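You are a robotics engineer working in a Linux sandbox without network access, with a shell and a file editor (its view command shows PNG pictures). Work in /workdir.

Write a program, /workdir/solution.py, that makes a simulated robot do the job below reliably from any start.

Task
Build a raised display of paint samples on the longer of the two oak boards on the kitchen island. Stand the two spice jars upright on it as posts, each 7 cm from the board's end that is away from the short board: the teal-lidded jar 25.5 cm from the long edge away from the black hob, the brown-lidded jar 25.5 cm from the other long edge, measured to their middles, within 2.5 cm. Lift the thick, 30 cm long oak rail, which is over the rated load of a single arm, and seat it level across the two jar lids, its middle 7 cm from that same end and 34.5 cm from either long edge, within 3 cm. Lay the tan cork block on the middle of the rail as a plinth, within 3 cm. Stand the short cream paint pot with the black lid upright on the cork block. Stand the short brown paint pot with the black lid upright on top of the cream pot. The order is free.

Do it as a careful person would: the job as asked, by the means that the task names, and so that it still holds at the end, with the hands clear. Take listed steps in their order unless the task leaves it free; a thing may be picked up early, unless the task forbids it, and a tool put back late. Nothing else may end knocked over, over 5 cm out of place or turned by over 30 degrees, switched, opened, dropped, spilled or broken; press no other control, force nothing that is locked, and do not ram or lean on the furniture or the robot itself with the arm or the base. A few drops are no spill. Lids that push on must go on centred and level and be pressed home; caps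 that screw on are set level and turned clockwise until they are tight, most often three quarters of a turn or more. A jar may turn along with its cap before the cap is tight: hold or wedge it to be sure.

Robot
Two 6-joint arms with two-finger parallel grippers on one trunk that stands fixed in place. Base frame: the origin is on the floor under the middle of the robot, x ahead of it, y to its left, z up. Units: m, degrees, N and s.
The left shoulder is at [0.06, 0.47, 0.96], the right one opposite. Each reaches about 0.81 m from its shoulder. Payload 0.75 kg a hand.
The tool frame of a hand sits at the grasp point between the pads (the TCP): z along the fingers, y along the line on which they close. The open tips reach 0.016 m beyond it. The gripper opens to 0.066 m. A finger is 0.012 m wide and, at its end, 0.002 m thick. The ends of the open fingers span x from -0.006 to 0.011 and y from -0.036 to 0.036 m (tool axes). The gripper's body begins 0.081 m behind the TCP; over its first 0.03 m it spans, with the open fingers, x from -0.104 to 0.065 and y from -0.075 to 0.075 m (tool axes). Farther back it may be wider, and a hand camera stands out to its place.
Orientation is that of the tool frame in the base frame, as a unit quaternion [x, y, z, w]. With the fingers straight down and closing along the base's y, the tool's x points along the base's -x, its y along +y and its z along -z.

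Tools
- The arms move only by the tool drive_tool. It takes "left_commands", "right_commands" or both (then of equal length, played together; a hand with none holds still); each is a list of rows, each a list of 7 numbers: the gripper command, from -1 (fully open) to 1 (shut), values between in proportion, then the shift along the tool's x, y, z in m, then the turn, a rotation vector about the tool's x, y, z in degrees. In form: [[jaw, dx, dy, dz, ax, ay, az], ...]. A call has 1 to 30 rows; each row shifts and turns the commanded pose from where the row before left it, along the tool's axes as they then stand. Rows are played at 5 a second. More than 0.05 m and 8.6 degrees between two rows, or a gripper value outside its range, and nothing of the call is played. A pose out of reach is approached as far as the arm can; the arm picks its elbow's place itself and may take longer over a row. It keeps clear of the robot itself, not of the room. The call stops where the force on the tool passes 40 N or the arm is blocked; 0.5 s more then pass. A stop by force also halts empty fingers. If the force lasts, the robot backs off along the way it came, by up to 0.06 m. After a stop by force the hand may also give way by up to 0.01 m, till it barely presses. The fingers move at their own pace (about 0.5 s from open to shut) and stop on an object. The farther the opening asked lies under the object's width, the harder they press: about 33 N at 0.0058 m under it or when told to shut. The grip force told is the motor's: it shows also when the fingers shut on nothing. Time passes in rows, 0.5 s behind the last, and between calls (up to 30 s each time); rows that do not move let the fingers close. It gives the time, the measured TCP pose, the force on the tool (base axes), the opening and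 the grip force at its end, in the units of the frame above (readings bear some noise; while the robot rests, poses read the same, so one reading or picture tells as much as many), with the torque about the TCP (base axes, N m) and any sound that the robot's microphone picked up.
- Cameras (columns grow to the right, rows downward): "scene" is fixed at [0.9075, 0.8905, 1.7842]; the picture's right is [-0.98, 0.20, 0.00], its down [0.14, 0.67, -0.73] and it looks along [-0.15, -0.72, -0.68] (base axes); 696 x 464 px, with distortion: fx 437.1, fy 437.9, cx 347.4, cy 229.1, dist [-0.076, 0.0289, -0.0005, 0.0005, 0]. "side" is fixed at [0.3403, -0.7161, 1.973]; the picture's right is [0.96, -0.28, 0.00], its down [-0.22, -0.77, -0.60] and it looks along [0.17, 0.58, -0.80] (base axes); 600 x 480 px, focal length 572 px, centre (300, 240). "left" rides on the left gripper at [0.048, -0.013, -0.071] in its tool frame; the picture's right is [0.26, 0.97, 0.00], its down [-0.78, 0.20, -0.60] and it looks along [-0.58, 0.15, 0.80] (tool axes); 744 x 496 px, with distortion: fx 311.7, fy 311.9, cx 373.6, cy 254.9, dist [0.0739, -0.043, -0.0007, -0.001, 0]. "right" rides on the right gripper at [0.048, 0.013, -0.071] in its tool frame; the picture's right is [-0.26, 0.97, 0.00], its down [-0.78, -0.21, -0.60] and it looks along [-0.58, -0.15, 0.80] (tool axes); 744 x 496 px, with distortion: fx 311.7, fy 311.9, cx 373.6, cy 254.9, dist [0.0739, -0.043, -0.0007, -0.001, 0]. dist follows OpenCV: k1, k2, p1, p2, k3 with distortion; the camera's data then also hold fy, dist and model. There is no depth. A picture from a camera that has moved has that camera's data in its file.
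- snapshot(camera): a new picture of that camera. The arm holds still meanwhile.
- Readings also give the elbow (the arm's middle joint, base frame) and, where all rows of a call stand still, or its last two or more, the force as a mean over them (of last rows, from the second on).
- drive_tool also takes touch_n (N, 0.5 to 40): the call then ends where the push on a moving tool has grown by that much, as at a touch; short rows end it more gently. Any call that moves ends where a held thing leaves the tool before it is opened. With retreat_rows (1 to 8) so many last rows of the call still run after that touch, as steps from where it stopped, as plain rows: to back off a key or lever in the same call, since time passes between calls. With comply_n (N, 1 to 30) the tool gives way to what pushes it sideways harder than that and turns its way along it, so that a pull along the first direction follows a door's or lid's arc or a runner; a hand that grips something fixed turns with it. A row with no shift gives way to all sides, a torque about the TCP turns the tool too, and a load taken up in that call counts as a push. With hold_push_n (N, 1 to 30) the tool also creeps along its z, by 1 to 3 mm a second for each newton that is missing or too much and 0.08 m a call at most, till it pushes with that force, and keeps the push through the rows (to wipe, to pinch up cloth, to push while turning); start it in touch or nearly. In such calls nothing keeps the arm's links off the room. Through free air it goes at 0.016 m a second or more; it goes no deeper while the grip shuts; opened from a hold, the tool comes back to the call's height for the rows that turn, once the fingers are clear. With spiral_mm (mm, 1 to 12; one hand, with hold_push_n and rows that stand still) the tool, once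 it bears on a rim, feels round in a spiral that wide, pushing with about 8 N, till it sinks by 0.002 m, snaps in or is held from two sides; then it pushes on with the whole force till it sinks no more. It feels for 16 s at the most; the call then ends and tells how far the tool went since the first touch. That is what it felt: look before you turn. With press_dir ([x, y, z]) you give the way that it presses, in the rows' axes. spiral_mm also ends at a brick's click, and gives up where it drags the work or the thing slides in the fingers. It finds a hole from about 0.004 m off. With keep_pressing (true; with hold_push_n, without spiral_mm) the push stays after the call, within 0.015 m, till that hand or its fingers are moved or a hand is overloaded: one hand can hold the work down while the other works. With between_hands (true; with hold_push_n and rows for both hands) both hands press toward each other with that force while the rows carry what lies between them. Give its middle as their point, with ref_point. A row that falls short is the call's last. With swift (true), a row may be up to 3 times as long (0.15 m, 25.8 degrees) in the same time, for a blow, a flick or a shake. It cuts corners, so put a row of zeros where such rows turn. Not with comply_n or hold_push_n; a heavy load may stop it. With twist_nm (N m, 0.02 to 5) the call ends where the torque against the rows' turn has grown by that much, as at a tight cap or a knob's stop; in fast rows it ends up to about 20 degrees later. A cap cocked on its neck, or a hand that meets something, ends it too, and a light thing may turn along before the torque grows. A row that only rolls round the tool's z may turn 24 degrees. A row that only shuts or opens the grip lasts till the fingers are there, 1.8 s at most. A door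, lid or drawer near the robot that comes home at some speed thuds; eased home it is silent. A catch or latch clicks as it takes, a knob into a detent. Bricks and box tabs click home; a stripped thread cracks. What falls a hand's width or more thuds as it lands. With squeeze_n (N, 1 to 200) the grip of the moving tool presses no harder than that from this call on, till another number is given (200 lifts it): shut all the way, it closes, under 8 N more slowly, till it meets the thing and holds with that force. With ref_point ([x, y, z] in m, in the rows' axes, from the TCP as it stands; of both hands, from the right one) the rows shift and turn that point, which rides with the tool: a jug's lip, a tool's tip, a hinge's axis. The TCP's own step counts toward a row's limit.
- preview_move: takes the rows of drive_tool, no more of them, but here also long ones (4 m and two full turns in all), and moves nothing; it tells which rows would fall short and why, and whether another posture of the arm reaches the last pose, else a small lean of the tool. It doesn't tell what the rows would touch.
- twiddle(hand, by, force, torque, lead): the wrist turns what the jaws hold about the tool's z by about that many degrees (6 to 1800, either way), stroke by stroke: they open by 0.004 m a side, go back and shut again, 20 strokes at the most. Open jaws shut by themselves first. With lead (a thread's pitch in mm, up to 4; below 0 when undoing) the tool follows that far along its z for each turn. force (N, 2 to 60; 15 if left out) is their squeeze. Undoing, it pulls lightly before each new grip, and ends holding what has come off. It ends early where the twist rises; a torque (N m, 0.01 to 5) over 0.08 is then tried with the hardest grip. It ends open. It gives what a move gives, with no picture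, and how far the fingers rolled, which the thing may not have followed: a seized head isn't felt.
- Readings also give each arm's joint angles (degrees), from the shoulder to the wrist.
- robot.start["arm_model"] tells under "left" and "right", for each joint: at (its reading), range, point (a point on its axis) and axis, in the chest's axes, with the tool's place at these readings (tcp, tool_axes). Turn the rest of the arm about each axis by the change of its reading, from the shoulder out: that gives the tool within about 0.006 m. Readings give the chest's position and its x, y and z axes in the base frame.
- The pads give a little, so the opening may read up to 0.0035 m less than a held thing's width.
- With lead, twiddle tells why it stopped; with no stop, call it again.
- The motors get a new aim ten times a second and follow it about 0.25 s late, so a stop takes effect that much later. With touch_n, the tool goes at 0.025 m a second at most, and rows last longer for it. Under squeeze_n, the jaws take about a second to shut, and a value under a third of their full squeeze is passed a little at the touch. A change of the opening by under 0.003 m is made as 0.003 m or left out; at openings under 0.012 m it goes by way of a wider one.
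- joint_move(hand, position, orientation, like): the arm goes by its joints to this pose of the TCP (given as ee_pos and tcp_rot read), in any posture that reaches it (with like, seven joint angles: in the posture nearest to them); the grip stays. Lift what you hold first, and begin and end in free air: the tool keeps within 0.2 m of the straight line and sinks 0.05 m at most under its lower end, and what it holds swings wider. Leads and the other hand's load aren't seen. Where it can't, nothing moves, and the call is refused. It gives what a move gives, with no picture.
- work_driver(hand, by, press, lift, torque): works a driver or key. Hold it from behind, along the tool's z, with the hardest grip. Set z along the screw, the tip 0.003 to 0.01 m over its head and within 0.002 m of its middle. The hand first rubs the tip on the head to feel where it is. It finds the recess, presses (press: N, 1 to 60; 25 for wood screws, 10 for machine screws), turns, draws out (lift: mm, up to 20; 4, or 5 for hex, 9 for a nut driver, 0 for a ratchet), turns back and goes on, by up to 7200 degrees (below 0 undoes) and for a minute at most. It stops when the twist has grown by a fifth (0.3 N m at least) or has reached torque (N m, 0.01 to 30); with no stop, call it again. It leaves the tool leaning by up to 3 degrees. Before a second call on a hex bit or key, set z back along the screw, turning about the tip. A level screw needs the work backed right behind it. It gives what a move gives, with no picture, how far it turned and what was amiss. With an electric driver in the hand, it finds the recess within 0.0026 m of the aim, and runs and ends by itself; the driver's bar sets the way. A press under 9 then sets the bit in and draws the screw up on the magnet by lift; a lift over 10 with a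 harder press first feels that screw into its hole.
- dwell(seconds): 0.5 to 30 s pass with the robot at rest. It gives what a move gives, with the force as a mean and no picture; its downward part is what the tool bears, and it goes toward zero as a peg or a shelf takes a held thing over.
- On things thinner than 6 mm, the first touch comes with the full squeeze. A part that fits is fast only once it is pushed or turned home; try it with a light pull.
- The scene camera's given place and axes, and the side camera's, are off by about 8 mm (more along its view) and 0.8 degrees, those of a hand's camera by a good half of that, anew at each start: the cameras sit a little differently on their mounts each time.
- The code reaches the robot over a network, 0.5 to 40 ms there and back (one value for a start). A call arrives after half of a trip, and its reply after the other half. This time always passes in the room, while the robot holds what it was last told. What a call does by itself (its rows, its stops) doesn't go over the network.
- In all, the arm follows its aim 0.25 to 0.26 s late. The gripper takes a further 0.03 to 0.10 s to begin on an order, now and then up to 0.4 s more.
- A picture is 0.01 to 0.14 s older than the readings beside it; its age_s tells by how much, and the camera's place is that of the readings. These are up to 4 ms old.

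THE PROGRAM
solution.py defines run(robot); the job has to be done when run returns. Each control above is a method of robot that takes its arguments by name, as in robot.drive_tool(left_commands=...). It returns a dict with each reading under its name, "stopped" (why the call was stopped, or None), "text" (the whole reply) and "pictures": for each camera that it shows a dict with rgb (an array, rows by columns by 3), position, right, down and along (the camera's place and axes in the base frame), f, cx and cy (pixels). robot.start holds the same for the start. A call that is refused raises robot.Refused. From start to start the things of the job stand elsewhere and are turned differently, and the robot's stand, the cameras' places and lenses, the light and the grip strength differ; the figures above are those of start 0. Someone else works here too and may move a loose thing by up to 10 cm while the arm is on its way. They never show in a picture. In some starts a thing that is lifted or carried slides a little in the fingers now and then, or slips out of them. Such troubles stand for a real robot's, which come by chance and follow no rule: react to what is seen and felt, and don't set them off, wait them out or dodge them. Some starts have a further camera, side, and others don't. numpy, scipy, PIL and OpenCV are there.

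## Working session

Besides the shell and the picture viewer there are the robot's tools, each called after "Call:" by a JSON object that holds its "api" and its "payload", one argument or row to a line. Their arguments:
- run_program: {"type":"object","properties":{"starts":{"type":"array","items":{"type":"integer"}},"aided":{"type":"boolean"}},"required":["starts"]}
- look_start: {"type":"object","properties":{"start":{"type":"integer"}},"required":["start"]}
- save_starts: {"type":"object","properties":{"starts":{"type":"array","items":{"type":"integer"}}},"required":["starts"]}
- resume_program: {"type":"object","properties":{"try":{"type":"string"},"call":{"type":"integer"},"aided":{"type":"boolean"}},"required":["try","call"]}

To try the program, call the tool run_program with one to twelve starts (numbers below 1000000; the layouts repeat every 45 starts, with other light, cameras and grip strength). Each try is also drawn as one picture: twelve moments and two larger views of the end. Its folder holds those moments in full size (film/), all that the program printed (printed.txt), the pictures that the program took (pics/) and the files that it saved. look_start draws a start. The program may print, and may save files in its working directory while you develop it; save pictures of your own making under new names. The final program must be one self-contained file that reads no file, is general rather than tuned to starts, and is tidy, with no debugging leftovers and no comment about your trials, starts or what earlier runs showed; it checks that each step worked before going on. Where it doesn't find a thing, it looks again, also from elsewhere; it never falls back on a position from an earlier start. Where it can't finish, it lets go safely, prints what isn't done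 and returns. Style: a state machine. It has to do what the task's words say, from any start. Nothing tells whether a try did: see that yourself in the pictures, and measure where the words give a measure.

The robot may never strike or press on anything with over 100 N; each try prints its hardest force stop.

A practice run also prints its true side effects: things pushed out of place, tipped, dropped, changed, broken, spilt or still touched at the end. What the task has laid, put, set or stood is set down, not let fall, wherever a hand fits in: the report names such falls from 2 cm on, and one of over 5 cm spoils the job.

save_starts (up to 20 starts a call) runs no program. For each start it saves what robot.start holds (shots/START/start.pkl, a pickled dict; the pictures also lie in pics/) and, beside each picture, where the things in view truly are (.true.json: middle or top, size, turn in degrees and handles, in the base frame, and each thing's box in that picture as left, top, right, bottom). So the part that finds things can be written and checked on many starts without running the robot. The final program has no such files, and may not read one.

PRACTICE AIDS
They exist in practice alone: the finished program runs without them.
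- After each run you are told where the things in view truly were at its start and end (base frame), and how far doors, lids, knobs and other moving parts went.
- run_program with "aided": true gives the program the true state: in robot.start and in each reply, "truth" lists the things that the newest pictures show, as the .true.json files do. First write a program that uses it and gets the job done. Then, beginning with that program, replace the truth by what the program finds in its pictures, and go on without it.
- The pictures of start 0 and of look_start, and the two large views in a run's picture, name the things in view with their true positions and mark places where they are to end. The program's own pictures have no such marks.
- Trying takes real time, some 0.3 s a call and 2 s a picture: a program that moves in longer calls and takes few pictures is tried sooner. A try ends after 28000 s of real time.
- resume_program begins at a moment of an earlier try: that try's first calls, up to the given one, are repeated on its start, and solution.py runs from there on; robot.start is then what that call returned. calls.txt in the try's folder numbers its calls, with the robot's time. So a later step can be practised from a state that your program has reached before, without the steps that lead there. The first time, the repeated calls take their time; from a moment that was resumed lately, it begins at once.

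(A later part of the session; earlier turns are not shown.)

```bash
cd /workdir; ls; ls dev src runs | head -150
```

```text
__pycache__
dev
keep
pics
runs
shots
solution.py
src
start0
view
dev:
X.npy
ba.pkl
ba.py
brief.sh
build.sh
cache.py
drop.py
ed.py
exp1.py
exp2.py
fit2.py
fitarm.py
fric.py
gauge.py
hook.py
kin.py
mont.py
offl.py
params.pkl
rows.py
servo_stats.py
sfm.py
snaps.py
sol.py
t_absent.py
t_board.py
t_cal.py
t_cols.py
t_cork.py
t_crops.py
t_dims.py
t_err.py
t_fit.py
t_fmax.py
t_force.py
t_found.py
t_grip.py
t_held.py
t_moved.py
t_ortho.py
t_pair.py
t_plan.py
t_pot.py
t_r.py
t_rail.py
t_route.py
t_same.py
t_search.py
t_show.py
t_slid.py
t_snaps.py
t_supp.py
t_top.py
t_worst.py
tail.py
tip.py
tracks.pkl
true_views.pkl

runs:
004_start0
005_start0
005_start1
005_start12
005_start3
006_start0
007_start1
007_start26
007_start40
008_start1
008_start2
008_start31
008_start32
008_start37
008_start44
008_start5
008_start8
009_start12
010_start12
011_start12
011_start2
012_start0
012_start12
012_start2
013_start1
013_start10
013_start11
013_start13
013_start14
013_start3
013_start4
013_start5
013_start6
013_start7
013_start8
013_start9
014_start1
014_start15
014_start16
014_start17
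014_start18
014_start19
014_start20
014_start21
014_start22
014_start23
014_start4
014_start9
015_start21
015_start24
015_start25
015_start26
015_start27
015_start28
015_start29
015_start30
015_start31
015_start32
015_start33
015_start34
016_start35
016_start36
016_start37
016_start38
016_start39
016_start40
016_start41
016_start42
016_start43
016_start44
016_start47
016_start48
017_start50
017_start51
017_start52
017_start54
017_start56
017_start57
017_start59
017_start60
018_start61
018_start62
018_start63
018_start64
018_start65
018_start66
019_start100
019_start103
019_start105
```

```bash
cd /workdir; cat src/1_arm.py src/2_view.py
```

```text
"""Builds a raised display of paint samples on the long oak board.

The arms read their own poses some millimetres and degrees wrong, so the program first calibrates
both of them on their own pictures of the room. From then on it works in the board's frame: the
origin lies on the board's top in the middle of its near end, x runs along the board, y to the left
and z up. Things are measured by fitting their outlines to the pictures of the hand cameras.
A state machine (Job) picks the next step from what it sees, and checks each step before the next.

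Poses are 4 x 4 matrices, lengths are in metres, and angles are in radians unless they are named.
"""
import copy
import heapq
import itertools
from contextlib import contextmanager
from dataclasses import dataclass

import cv2
import numpy as np
from numpy.linalg import inv, norm
from scipy import ndimage
from scipy.spatial.transform import Rotation

DEG = np.pi / 180
UP = np.array([0.0, 0.0, 1.0])


class Trouble(Exception):
    """A step did not go as planned. The graver its troubles, the sooner the job is given up."""

    def __init__(self, text, gravity=1):
        super().__init__(text)
        self.gravity = gravity


def first(pair):
    return pair[0]


# ------------------------------------------------------------------------------------------ poses

def shift(x=0.0, y=0.0, z=0.0):
    pose = np.eye(4)
    pose[:3, 3] = x, y, z
    return pose


def turn(axis, angle):
    i, j = {"x": (1, 2), "y": (2, 0), "z": (0, 1)}[axis]
    pose = np.eye(4)
    pose[i, i] = pose[j, j] = np.cos(angle)
    pose[j, i] = np.sin(angle)
    pose[i, j] = -pose[j, i]
    return pose


def twist(vector):
    """The pose for a shift and a rotation vector."""
    pose = shift(*vector[:3])
    pose[:3, :3] = cv2.Rodrigues(np.array(vector[3:], float))[0]
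    return pose


def step_between(a, b):
    """The shift and the rotation vector that lead from a to b, in the axes of a."""
    change = inv(a) @ b
    return np.r_[change[:3, 3], Rotation.from_matrix(change[:3, :3]).as_rotvec()]


def blend(a, b, share):
    return a @ twist(step_between(a, b) * share)


def spun(pose, angle):
    """The pose turned about the vertical through its origin."""
    return shift(*pose[:3, 3]) @ turn("z", angle) @ shift(*-pose[:3, 3]) @ pose


def place(pose, points):
    return np.asarray(points) @ pose[:3, :3].T + pose[:3, 3]


def unit(vectors):
    return vectors / np.maximum(norm(vectors, axis=-1, keepdims=True), 1e-12)


def bearing(vector):
    return np.arctan2(vector[1], vector[0])


def wrapped(angle, period=2 * np.pi):
    return (angle + period / 2) % period - period / 2


FLANGE = turn("y", 90 * DEG)


def attitude(yaw, pitch, roll=0.0):
    """The tool's turn when its fingers point along yaw and dip by pitch."""
    return turn("z", yaw) @ turn("y", pitch) @ turn("x", roll) @ FLANGE


# ------------------------------------------------------------------------------------------- arms

UPPER_ARM = np.array([0.05955, 0.0, 0.3])
FOREARM = 0.3
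HAND = 0.1997
OPENING = 0.066
OPEN, SHUT = -1.0, 1.0
FRICTION = np.array([0.16, 0.87, 0.36, 0.13, 0.17, 0.2]) * DEG    # how far a moving joint trails
DRAG = np.array([0.0, 0.09, 0.05, 0.02, 0.02, 0.0]) * DEG         # how much more for 1 N of load
GIVE = np.array([0.0, 0.21, 0.25, 0.7, 1.5, 0.0]) * DEG           # how far it yields to 1 N m
OWN_WEIGHT = np.array([0.0, 10.5, 5.0, 2.0, 0.7, 0.0])            # as N at the tool, joint by joint


class Arm:
    """One arm: its calibrated kinematics, its last reading and what it was last told."""

    def __init__(self, name, start):
        model = start["arm_model"][name]
        self.name = name
        self.side = 1.0 if name == "left" else -1.0
        self.limits = np.delete(np.array(model["range"]), 2, axis=0) * DEG
        self.told_base = shift(*np.round(np.add(start["chest position"], model["point"][1]), 3))
        self.q = self.gap = self.base = self.offsets = self.mount = None
        self.read(start)
        self.told_mount = inv(self.told_tool(self.q)) @ camera_pose(start["pictures"][name])
        self.forget_calibration()
        self.command = self.q
        self.command_known = False
        self.lead = np.zeros(6)
        self.trim = np.zeros(6)
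        self.jaw = OPEN
        self.load = 0.0

    def forget_calibration(self):
        self.base, self.offsets, self.mount = self.told_base, np.zeros(6), self.told_mount

    def frames(self, q):
        """Shoulder, elbow, wrist and tool, in the frame of the arm's base."""
        shoulder = turn("z", -self.side * q[0]) @ turn("y", q[1])
        elbow = shoulder @ shift(*UPPER_ARM) @ turn("y", q[2] - 90 * DEG)
        wrist = elbow @ shift(FOREARM) @ turn("x", -self.side * q[3]) @ turn("y", q[4])
        return shoulder, elbow, wrist, wrist @ shift(HAND) @ turn("x", -self.side * q[5]) @ FLANGE

    def angles(self, tool):
        """The joint angles for a tool pose in the frame of the arm's base."""
        wrist = place(tool, [0, 0, -HAND])
        upper, crank = norm(UPPER_ARM), np.arctan2(UPPER_ARM[0], UPPER_ARM[2])
        cosine = (wrist @ wrist - upper ** 2 - FOREARM ** 2) / (2 * upper * FOREARM)
        bend = np.arccos(np.clip(cosine, -1, 1))
        lean = (np.arctan2(norm(wrist[:2]), wrist[2])
                - np.arctan2(FOREARM * np.sin(bend), upper + FOREARM * np.cos(bend)))
        rest = (turn("z", bearing(wrist)) @ turn("y", lean + bend - 90 * DEG)).T @ tool @ FLANGE.T
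        return np.array([-self.side * bearing(wrist), lean - crank, bend + crank,
                         -self.side * np.arctan2(rest[1, 0], -rest[2, 0]),
                         np.arccos(np.clip(rest[0, 0], -1, 1)),
                         -self.side * np.arctan2(rest[0, 1], rest[0, 2])])

    def told_tool(self, q):
        """The tool's pose as the robot tells it at these readings."""
        return self.told_base @ self.frames(q)[3]

    def tool(self, q=None):
        """The tool's true pose at these readings, or at the last ones."""
        return self.base @ self.frames((self.q if q is None else q) + self.offsets)[3]

    def solve(self, pose):
        """The readings at which the tool truly has this pose."""
        return self.angles(inv(self.base) @ pose) - self.offsets

    def margin(self, q):
        """How far the joints are from their ends, a straight elbow and a straight wrist."""
        return min(np.min(q - self.limits[:, 0]), np.min(self.limits[:, 1] - q),
                   q[2] - 20 * DEG, q[4] - 8 * DEG)

    def levers(self, q):
        """The tool's shift per turn of each joint (3 x 6)."""
        here = self.tool(q)[:3, 3]
        return np.array([(self.tool(q + dq)[:3, 3] - here) / 1e-4 for dq in np.eye(6) * 1e-4]).T

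    def read(self, reply):
        pose = shift(*reply[self.name + "_ee_pos"])
        pose[:3, :3] = Rotation.from_quat(reply[self.name + "_tcp_rot"]).as_matrix()
        self.q = self.angles(inv(self.told_base) @ pose)
        self.gap = reply[self.name + "_finger_gap"]

    def aim(self, q, motion):
        """The command that brings the soft joints to q, against weight and friction."""
        self.lead = np.clip(self.lead + motion / (0.15 * DEG), -1, 1)
        sag = -GIVE * (OWN_WEIGHT + self.load) * self.levers(q)[2]
        command = q - sag + (FRICTION + DRAG * self.load) * self.lead + self.trim
        return np.clip(command, self.limits[:, 0] + DEG, self.limits[:, 1] - DEG)

    def at_ease(self):
        """The command at which the arm stays where it is, without pushing any way."""
        self.lead, self.trim = np.zeros(6), np.zeros(6)
        return self.aim(self.q, 0.0)

    def nudge(self, miss):
        """The command that shifts the resting tool by a few millimetres."""
        shares = np.array([1.0, 0.7, 1.0, 1.0, 1.4, 0.0])
        levers = self.levers(self.q) * shares
        dq = shares * (levers.T @ np.linalg.solve(levers @ levers.T + 0.002 * np.eye(3), miss))
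        dq = np.clip(0.85 * dq, -1.5 * DEG, 1.5 * DEG)
        lead = np.clip(self.lead + np.clip(dq / (0.15 * DEG), -1, 1), -1, 1)
        command = self.command + dq + (FRICTION + DRAG * self.load) * (lead - self.lead)
        self.lead, self.trim = lead, self.trim + 0.5 * dq
        return command

    def row_to(self, command):
        step = step_between(self.told_tool(self.command), self.told_tool(command))
        self.command = command
        return [self.jaw, *step[:3].tolist(), *(step[3:] / DEG).tolist()]


def camera_pose(picture):
    pose = shift(*picture["position"])
    axes = np.array([picture["right"], picture["down"], picture["along"]]).T
    pose[:3, :3] = Rotation.from_matrix(axes).as_matrix()
    return pose


FAST, STEADY, SLOW = 0.028, 0.014, 0.005    # metres a row


class Body:
    """Moves one arm or both together, and keeps their readings up to date."""

    def __init__(self, robot):
        self.robot = robot
        self.left, self.right = self.arms = [Arm(name, robot.start) for name in ("left", "right")]

    def call(self, control, **arguments):
        try:
            reply = getattr(self.robot, control)(**arguments)
        except self.robot.Refused as refusal:
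            reply = {"stopped": f"{control} was refused: {refusal}"}
        for arm in self.arms:
            if arm.name + "_ee_pos" in reply:
                arm.read(reply)
        if reply["stopped"]:
            for arm in self.arms:
                if arm.name + "_commands" in arguments:
                    arm.command_known = False
            raise Trouble(reply["stopped"])
        return reply

    def take_command(self, arm):
        """Tells the arm to stay where it is, so that it is known where its next rows begin."""
        arm.command = arm.at_ease()
        pose = arm.told_tool(arm.command)
        self.call("joint_move", hand=arm.name, position=pose[:3, 3].tolist(),
                  orientation=Rotation.from_matrix(pose[:3, :3]).as_quat().tolist(),
                  like=np.insert(arm.command / DEG, 2, 0.0).tolist())
        arm.command_known = True

    def play(self, commands, **options):
        """Sends equally long lists of joint commands, one list for each arm."""
        rows = {arm.name + "_commands": [arm.row_to(command) for command in series]
                for arm, series in commands.items()}
        for begin in range(0, max(map(len, rows.values())), 30):
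            self.call("drive_tool", **{key: series[begin:begin + 30]
                                       for key, series in rows.items()}, **options)

    def prepare(self, arms):
        for arm in arms:
            if not arm.command_known:
                self.take_command(arm)

    def follow(self, paths, speed, load=None):
        """Runs in step along equally long joint paths, easing in and out, and takes on a load."""
        self.prepare(paths)
        lengths = [1e-9]
        for arm, path in paths.items():
            tools = [arm.tool(q) for q in path]
            steps = np.array([step_between(a, b) for a, b in zip(tools, tools[1:])])
            lengths += [norm(steps[:, :3], axis=1), 0.27 * norm(steps[:, 3:], axis=1),
                        0.2 * np.abs(np.diff(path, axis=0)).max(axis=1)]
        marks = np.r_[0, np.cumsum(np.max(np.broadcast_arrays(*lengths), axis=0))]
        count = int(marks[-1] / speed) + 4
        paces = np.minimum(np.minimum(np.arange(1, count + 1) / 2, np.arange(count, 0, -1) / 4), 1)
        shares = np.r_[0, np.cumsum(paces)] / paces.sum()
        commands = {arm: [] for arm in paths}
        for arm, path in paths.items():
            qs = np.array([np.interp(shares * marks[-1], marks, joint) for joint in path.T]).T
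            loads = np.linspace(arm.load, arm.load if load is None else load, count)
            if marks[-1] > 0.1:
                arm.trim = np.zeros(6)
            for last, q, arm.load in zip(qs, qs[1:], loads):
                commands[arm].append(arm.aim(q, q - last))
        self.play(commands)

    def swing(self, goals, speed):
        """Moves each arm straight to its joint angles."""
        self.follow({arm: np.linspace(arm.q, q, 12) for arm, q in goals.items()}, speed)

    def glide(self, targets, speed, load=None):
        """Moves each arm's tool on a straight line to its target pose."""
        paths = {}
        for arm, pose in targets.items():
            paths[arm] = np.array([arm.solve(blend(arm.tool(), pose, share))
                                   for share in np.linspace(0, 1, 16)])
            if min(map(arm.margin, paths[arm])) < min(0.0, arm.margin(arm.q) - DEG):
                raise Trouble(f"the {arm.name} arm cannot reach")
        self.follow(paths, speed, load)

    def settle(self, targets, tolerance=0.0015, attempts=8):
        """Nudges the tools to their targets' positions; gives the largest miss that is left."""
        self.prepare(targets)
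        for attempt in range(attempts + 1):
            misses = {arm: (pose - arm.tool())[:3, 3] for arm, pose in targets.items()}
            sizes = {arm: norm(miss * [1, 1, 0.5]) for arm, miss in misses.items()}
            if max(sizes.values()) < tolerance or attempt == attempts:
                break
            self.play({arm: [arm.nudge(misses[arm])] for arm in targets if sizes[arm] >= tolerance})
        return max(sizes.values())

    def relax(self, arms):
        """Takes the pressure off what the tools bear on."""
        self.prepare(arms)
        self.play({arm: [arm.at_ease()] for arm in arms})

    def grip(self, arms, jaw, **options):
        self.prepare(arms)
        for arm in arms:
            arm.jaw = jaw
        self.play({arm: [arm.command] * 5 for arm in arms}, **options)

    def rest(self):
        self.call("dwell", seconds=0.5)


# --------------------------------------------------------------------------------------- pictures

# Sections through a finger, from its tip back: z, least x, greatest x, thickness.
FINGER = np.array([[0.016, -0.003, 0.009, 0.002], [-0.045, -0.024, 0.028, 0.022],
                   [-0.07, -0.032, 0.034, 0.032]])


class View:
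    """A picture of a hand camera, freed of distortion, with the readings at which it was taken."""

    def __init__(self, arm, picture):
        self.arm = arm
        self.gap = arm.gap
        self.q = arm.angles(inv(arm.told_base) @ camera_pose(picture) @ inv(arm.told_mount))
        self.focal = np.array([picture["f"], picture.get("fy", picture["f"])])
        self.centre = np.array([picture["cx"], picture["cy"]])
        lens = np.array([[self.focal[0], 0, self.centre[0]], [0, self.focal[1], self.centre[1]],
                         [0, 0, 1]])
        rgb = np.ascontiguousarray(picture["rgb"], np.uint8)
        maps = cv2.initUndistortRectifyMap(lens, np.array(picture.get("dist", [0.0] * 5), float),
                                           None, lens, rgb.shape[1::-1], cv2.CV_32FC1)
        self.rgb = cv2.remap(rgb, *maps, cv2.INTER_CUBIC)
        self.frame = cv2.remap(np.ones(rgb.shape[:2], np.uint8), *maps, cv2.INTER_NEAREST)
        self.wood = np.full(3, 200.0)
        self.pose = self.free = None
        self.locate()

    def locate(self):
        """Takes the camera's pose from the arm's calibration, and masks the fingers out."""
        self.pose = self.arm.tool(self.q) @ self.arm.mount
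        free = self.frame.copy()
        for side in (-1, 1):
            corners = np.array([[x, side * (self.gap / 2 + y), z] for z, low, high, thick in FINGER
                                for x in (low, high) for y in (0, thick)])
            points = np.linspace(corners[:, None], corners[None], 12).reshape(-1, 3)
            pixels, depths = self.project(place(self.arm.tool(self.q), points))
            hull = cv2.convexHull(pixels[depths > 0.004].astype(np.int32))
            cv2.fillConvexPoly(free, hull, 0)
        self.free = cv2.erode(free, np.ones((11, 11), np.uint8), borderValue=0)

    def project(self, points):
        local = place(inv(self.pose), points)
        depths = local[..., 2]
        pixels = local[..., :2] / np.maximum(depths, 1e-3)[..., None] * self.focal + self.centre
        return np.where(depths[..., None] > 1e-3, pixels, -100.0), depths

    def rays(self, pixels):
        """Unit rays in the camera's own frame."""
        return unit(np.c_[(pixels - self.centre) / self.focal, np.ones(len(pixels))])

    def is_free(self, pixels):
        return pick(self.free, pixels, cv2.INTER_NEAREST) > 0

    def colours(self, pixels):
        """Colours as multiples of the board's, which takes out brightness and colour cast."""
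        return (pick(self.rgb, pixels, cv2.INTER_LINEAR) / self.wood).astype(np.float32)


def pick(image, pixels, interpolation):
    """The image's values at an array of pixels of any shape; zero outside it."""
    flat = np.clip(pixels.reshape(-1, 2), -100, 10000).astype(np.float32)
    padded = np.pad(flat, ((0, 1024 - len(flat) % 1024), (0, 0))).reshape(-1, 1024, 2)
    values = cv2.remap(image, padded, None, interpolation).reshape(-1, *image.shape[2:])
    return values[:len(flat)].reshape(pixels.shape[:-1] + image.shape[2:])


# ------------------------------------------------------------------------------------ calibration

def match_features(views):
    """Pairs of rays that meet the same spot of the room: two view numbers and two rays each."""
    sift = cv2.SIFT_create(1400, contrastThreshold=0.01, enable_precise_upscale=True)
    features = []
    for view in views:
        points, codes = sift.detectAndCompute(view.rgb[..., 1:].mean(axis=2).astype(np.uint8),
                                              cv2.erode(view.free, np.ones((15, 15), np.uint8)))
        if codes is None or len(codes) < 20:
            raise Trouble(f"the {view.arm.name} camera shows nothing")
        features.append((view.rays(np.array([point.pt for point in points])),
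                         np.sqrt(codes / np.maximum(codes.sum(axis=1, keepdims=True), 1))))
    pairs, rays = [np.zeros((0, 2), int)], [np.zeros((0, 2, 3))]
    for i, j in itertools.combinations(range(len(views)), 2):
        (rays_i, codes_i), (rays_j, codes_j) = features[i], features[j]
        normals = unit(np.cross(rays_i @ views[i].pose[:3, :3].T,
                                (views[j].pose - views[i].pose)[:3, 3]))
        possible = np.abs(np.float32(normals @ views[j].pose[:3, :3]) @ np.float32(rays_j.T)) < 0.3
        likeness = codes_i @ codes_j.T * possible
        mine, theirs = np.arange(len(rays_i)), likeness.argmax(axis=1)
        mutual, best = likeness.argmax(axis=0)[theirs] == mine, likeness[mine, theirs]
        likeness[mine, theirs] = 0
        good = mutual & (1 - best < 0.6 * (1 - likeness.max(axis=1)))
        if good.sum() < 12:
            continue
        a, b = rays_i[good], rays_j[theirs[good]]
        _, agree = cv2.findEssentialMat(a[:, :2] / a[:, 2:], b[:, :2] / b[:, 2:], np.eye(3),
                                        cv2.USAC_MAGSAC, 0.999, 0.006)
        if agree is not None and agree.sum() >= 12:
            rays.append(np.stack([a, b], axis=1)[agree.ravel() > 0])
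            pairs.append(np.tile([i, j], (len(rays[-1]), 1)))
    return np.concatenate(pairs), np.concatenate(rays)


class Calibration:
    """Fits both arms' joint offsets, bases and camera mounts so that their pictures agree."""

    SPREAD = np.tile(np.r_[np.array([0.01, 1.5, 2, 3, 3, 3]) * DEG,
                           0.006, 0.006, 0.002, 0.4 * DEG, 0.4 * DEG, 1.5 * DEG,
                           0.005, 0.005, 0.008, 0.5 * DEG, 0.5 * DEG, 0.3 * DEG], 2)

    def __init__(self, arms, views):
        self.arms, self.views = arms, views
        self.pairs, self.rays = match_features(views)
        self.on_board = np.zeros(len(self.pairs), bool)
        self.board_height = 0.0

    def world_rays(self, guess):
        """Sets the arms to a guess, given in units of SPREAD; gives the rays' origins and ways."""
        for arm, part in zip(self.arms, (guess * self.SPREAD).reshape(2, 3, 6)):
            arm.offsets = part[0]
            arm.base = shift(z=-self.board_height) @ arm.told_base @ twist(part[1])
            arm.mount = arm.told_mount @ twist(part[2])
        poses = np.array([view.arm.tool(view.q) @ view.arm.mount for view in self.views])
        return (poses[:, :3, 3][self.pairs],
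                np.einsum("nkij,nkj->nki", poses[:, :3, :3][self.pairs], self.rays))

    def misfit(self, guess):
        """By what angle paired rays miss each other, and miss a common spot of the board's top."""
        origins, ways = self.world_rays(guess)
        normals = np.cross((origins[:, 1] - origins[:, 0])[:, None], ways)
        skew = (normals[:, 0] * ways[:, 1]).sum(axis=1) / np.sqrt((normals ** 2).sum(axis=(1, 2)))
        origins, ways, normals = (part[self.on_board] for part in (origins, ways, normals))
        spots = origins[:, 0] - ways[:, 0] * origins[:, 0, 2:] / ways[:, 0, 2:]
        slip = np.cross(unit(spots - origins[:, 1]), ways[:, 1])
        return np.r_[skew, 0.7 * (slip * unit(normals[:, 1])).sum(axis=1)]

    def improve(self, guess, scales):
        for scale in scales:
            misfit = self.misfit(guess)
            slopes = np.array([(self.misfit(guess + step) - misfit) / 1e-3
                               for step in 1e-3 * np.eye(len(guess))])
            weighted = slopes / (scale + misfit ** 2 / scale) ** 2
            guess = guess - np.linalg.solve(weighted @ slopes.T + np.eye(len(guess)),
                                            weighted @ misfit + guess)
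        return guess

    def find_board_top(self, guess):
        """Marks the ray pairs that meet on the largest level surface within the arms' reach."""
        origins, ways = self.world_rays(guess)
        across = np.cross(ways[:, 0], ways[:, 1])
        ranges = ((np.cross(origins[:, 1] - origins[:, 0], ways[:, 1]) * across).sum(axis=1)
                  / np.maximum((across ** 2).sum(axis=1), 1e-9))
        spots = origins[:, 0] + ways[:, 0] * ranges[:, None]
        near = ((norm(across, axis=1) > 0.15) & (ranges > 0.1) & (ranges < 0.6)
                & (ways[:, :, 2].max(axis=1) < -0.4))
        if near.sum() < 100:
            raise Trouble("the pictures show too little of the board")
        ground = np.c_[spots[:, :2], np.ones(len(spots))]
        triples = np.random.default_rng(0).choice(np.flatnonzero(near), (500, 3))
        planes = (np.linalg.pinv(ground[triples]) @ spots[triples][..., 2:])[..., 0]
        votes = (np.abs(planes @ ground[near].T - spots[near, 2]) < 0.002).sum(axis=1)
        plane = planes[np.argmax(votes * (norm(planes[:, :2], axis=1) < 3 * DEG))]
        self.on_board = near & (np.abs(ground @ plane - spots[:, 2]) < 0.004)
        self.board_height += np.median(spots[self.on_board, 2])

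    def run(self):
        """Calibrates the arms, with z = 0 on the board's top."""
        if len(self.pairs) < 500:
            raise Trouble("the pictures have too little in common")
        guess = self.improve(np.zeros(len(self.SPREAD)), np.geomspace(0.08, 0.002, 12))
        for _ in range(2):
            self.find_board_top(guess)
            guess = self.improve(guess, [0.003, 0.002, 0.002])
        if np.median(np.abs(self.misfit(guess))) > 0.002 or self.on_board.sum() < 100:
            raise Trouble("the pictures do not agree")
        for view in self.views:
            view.locate()
```

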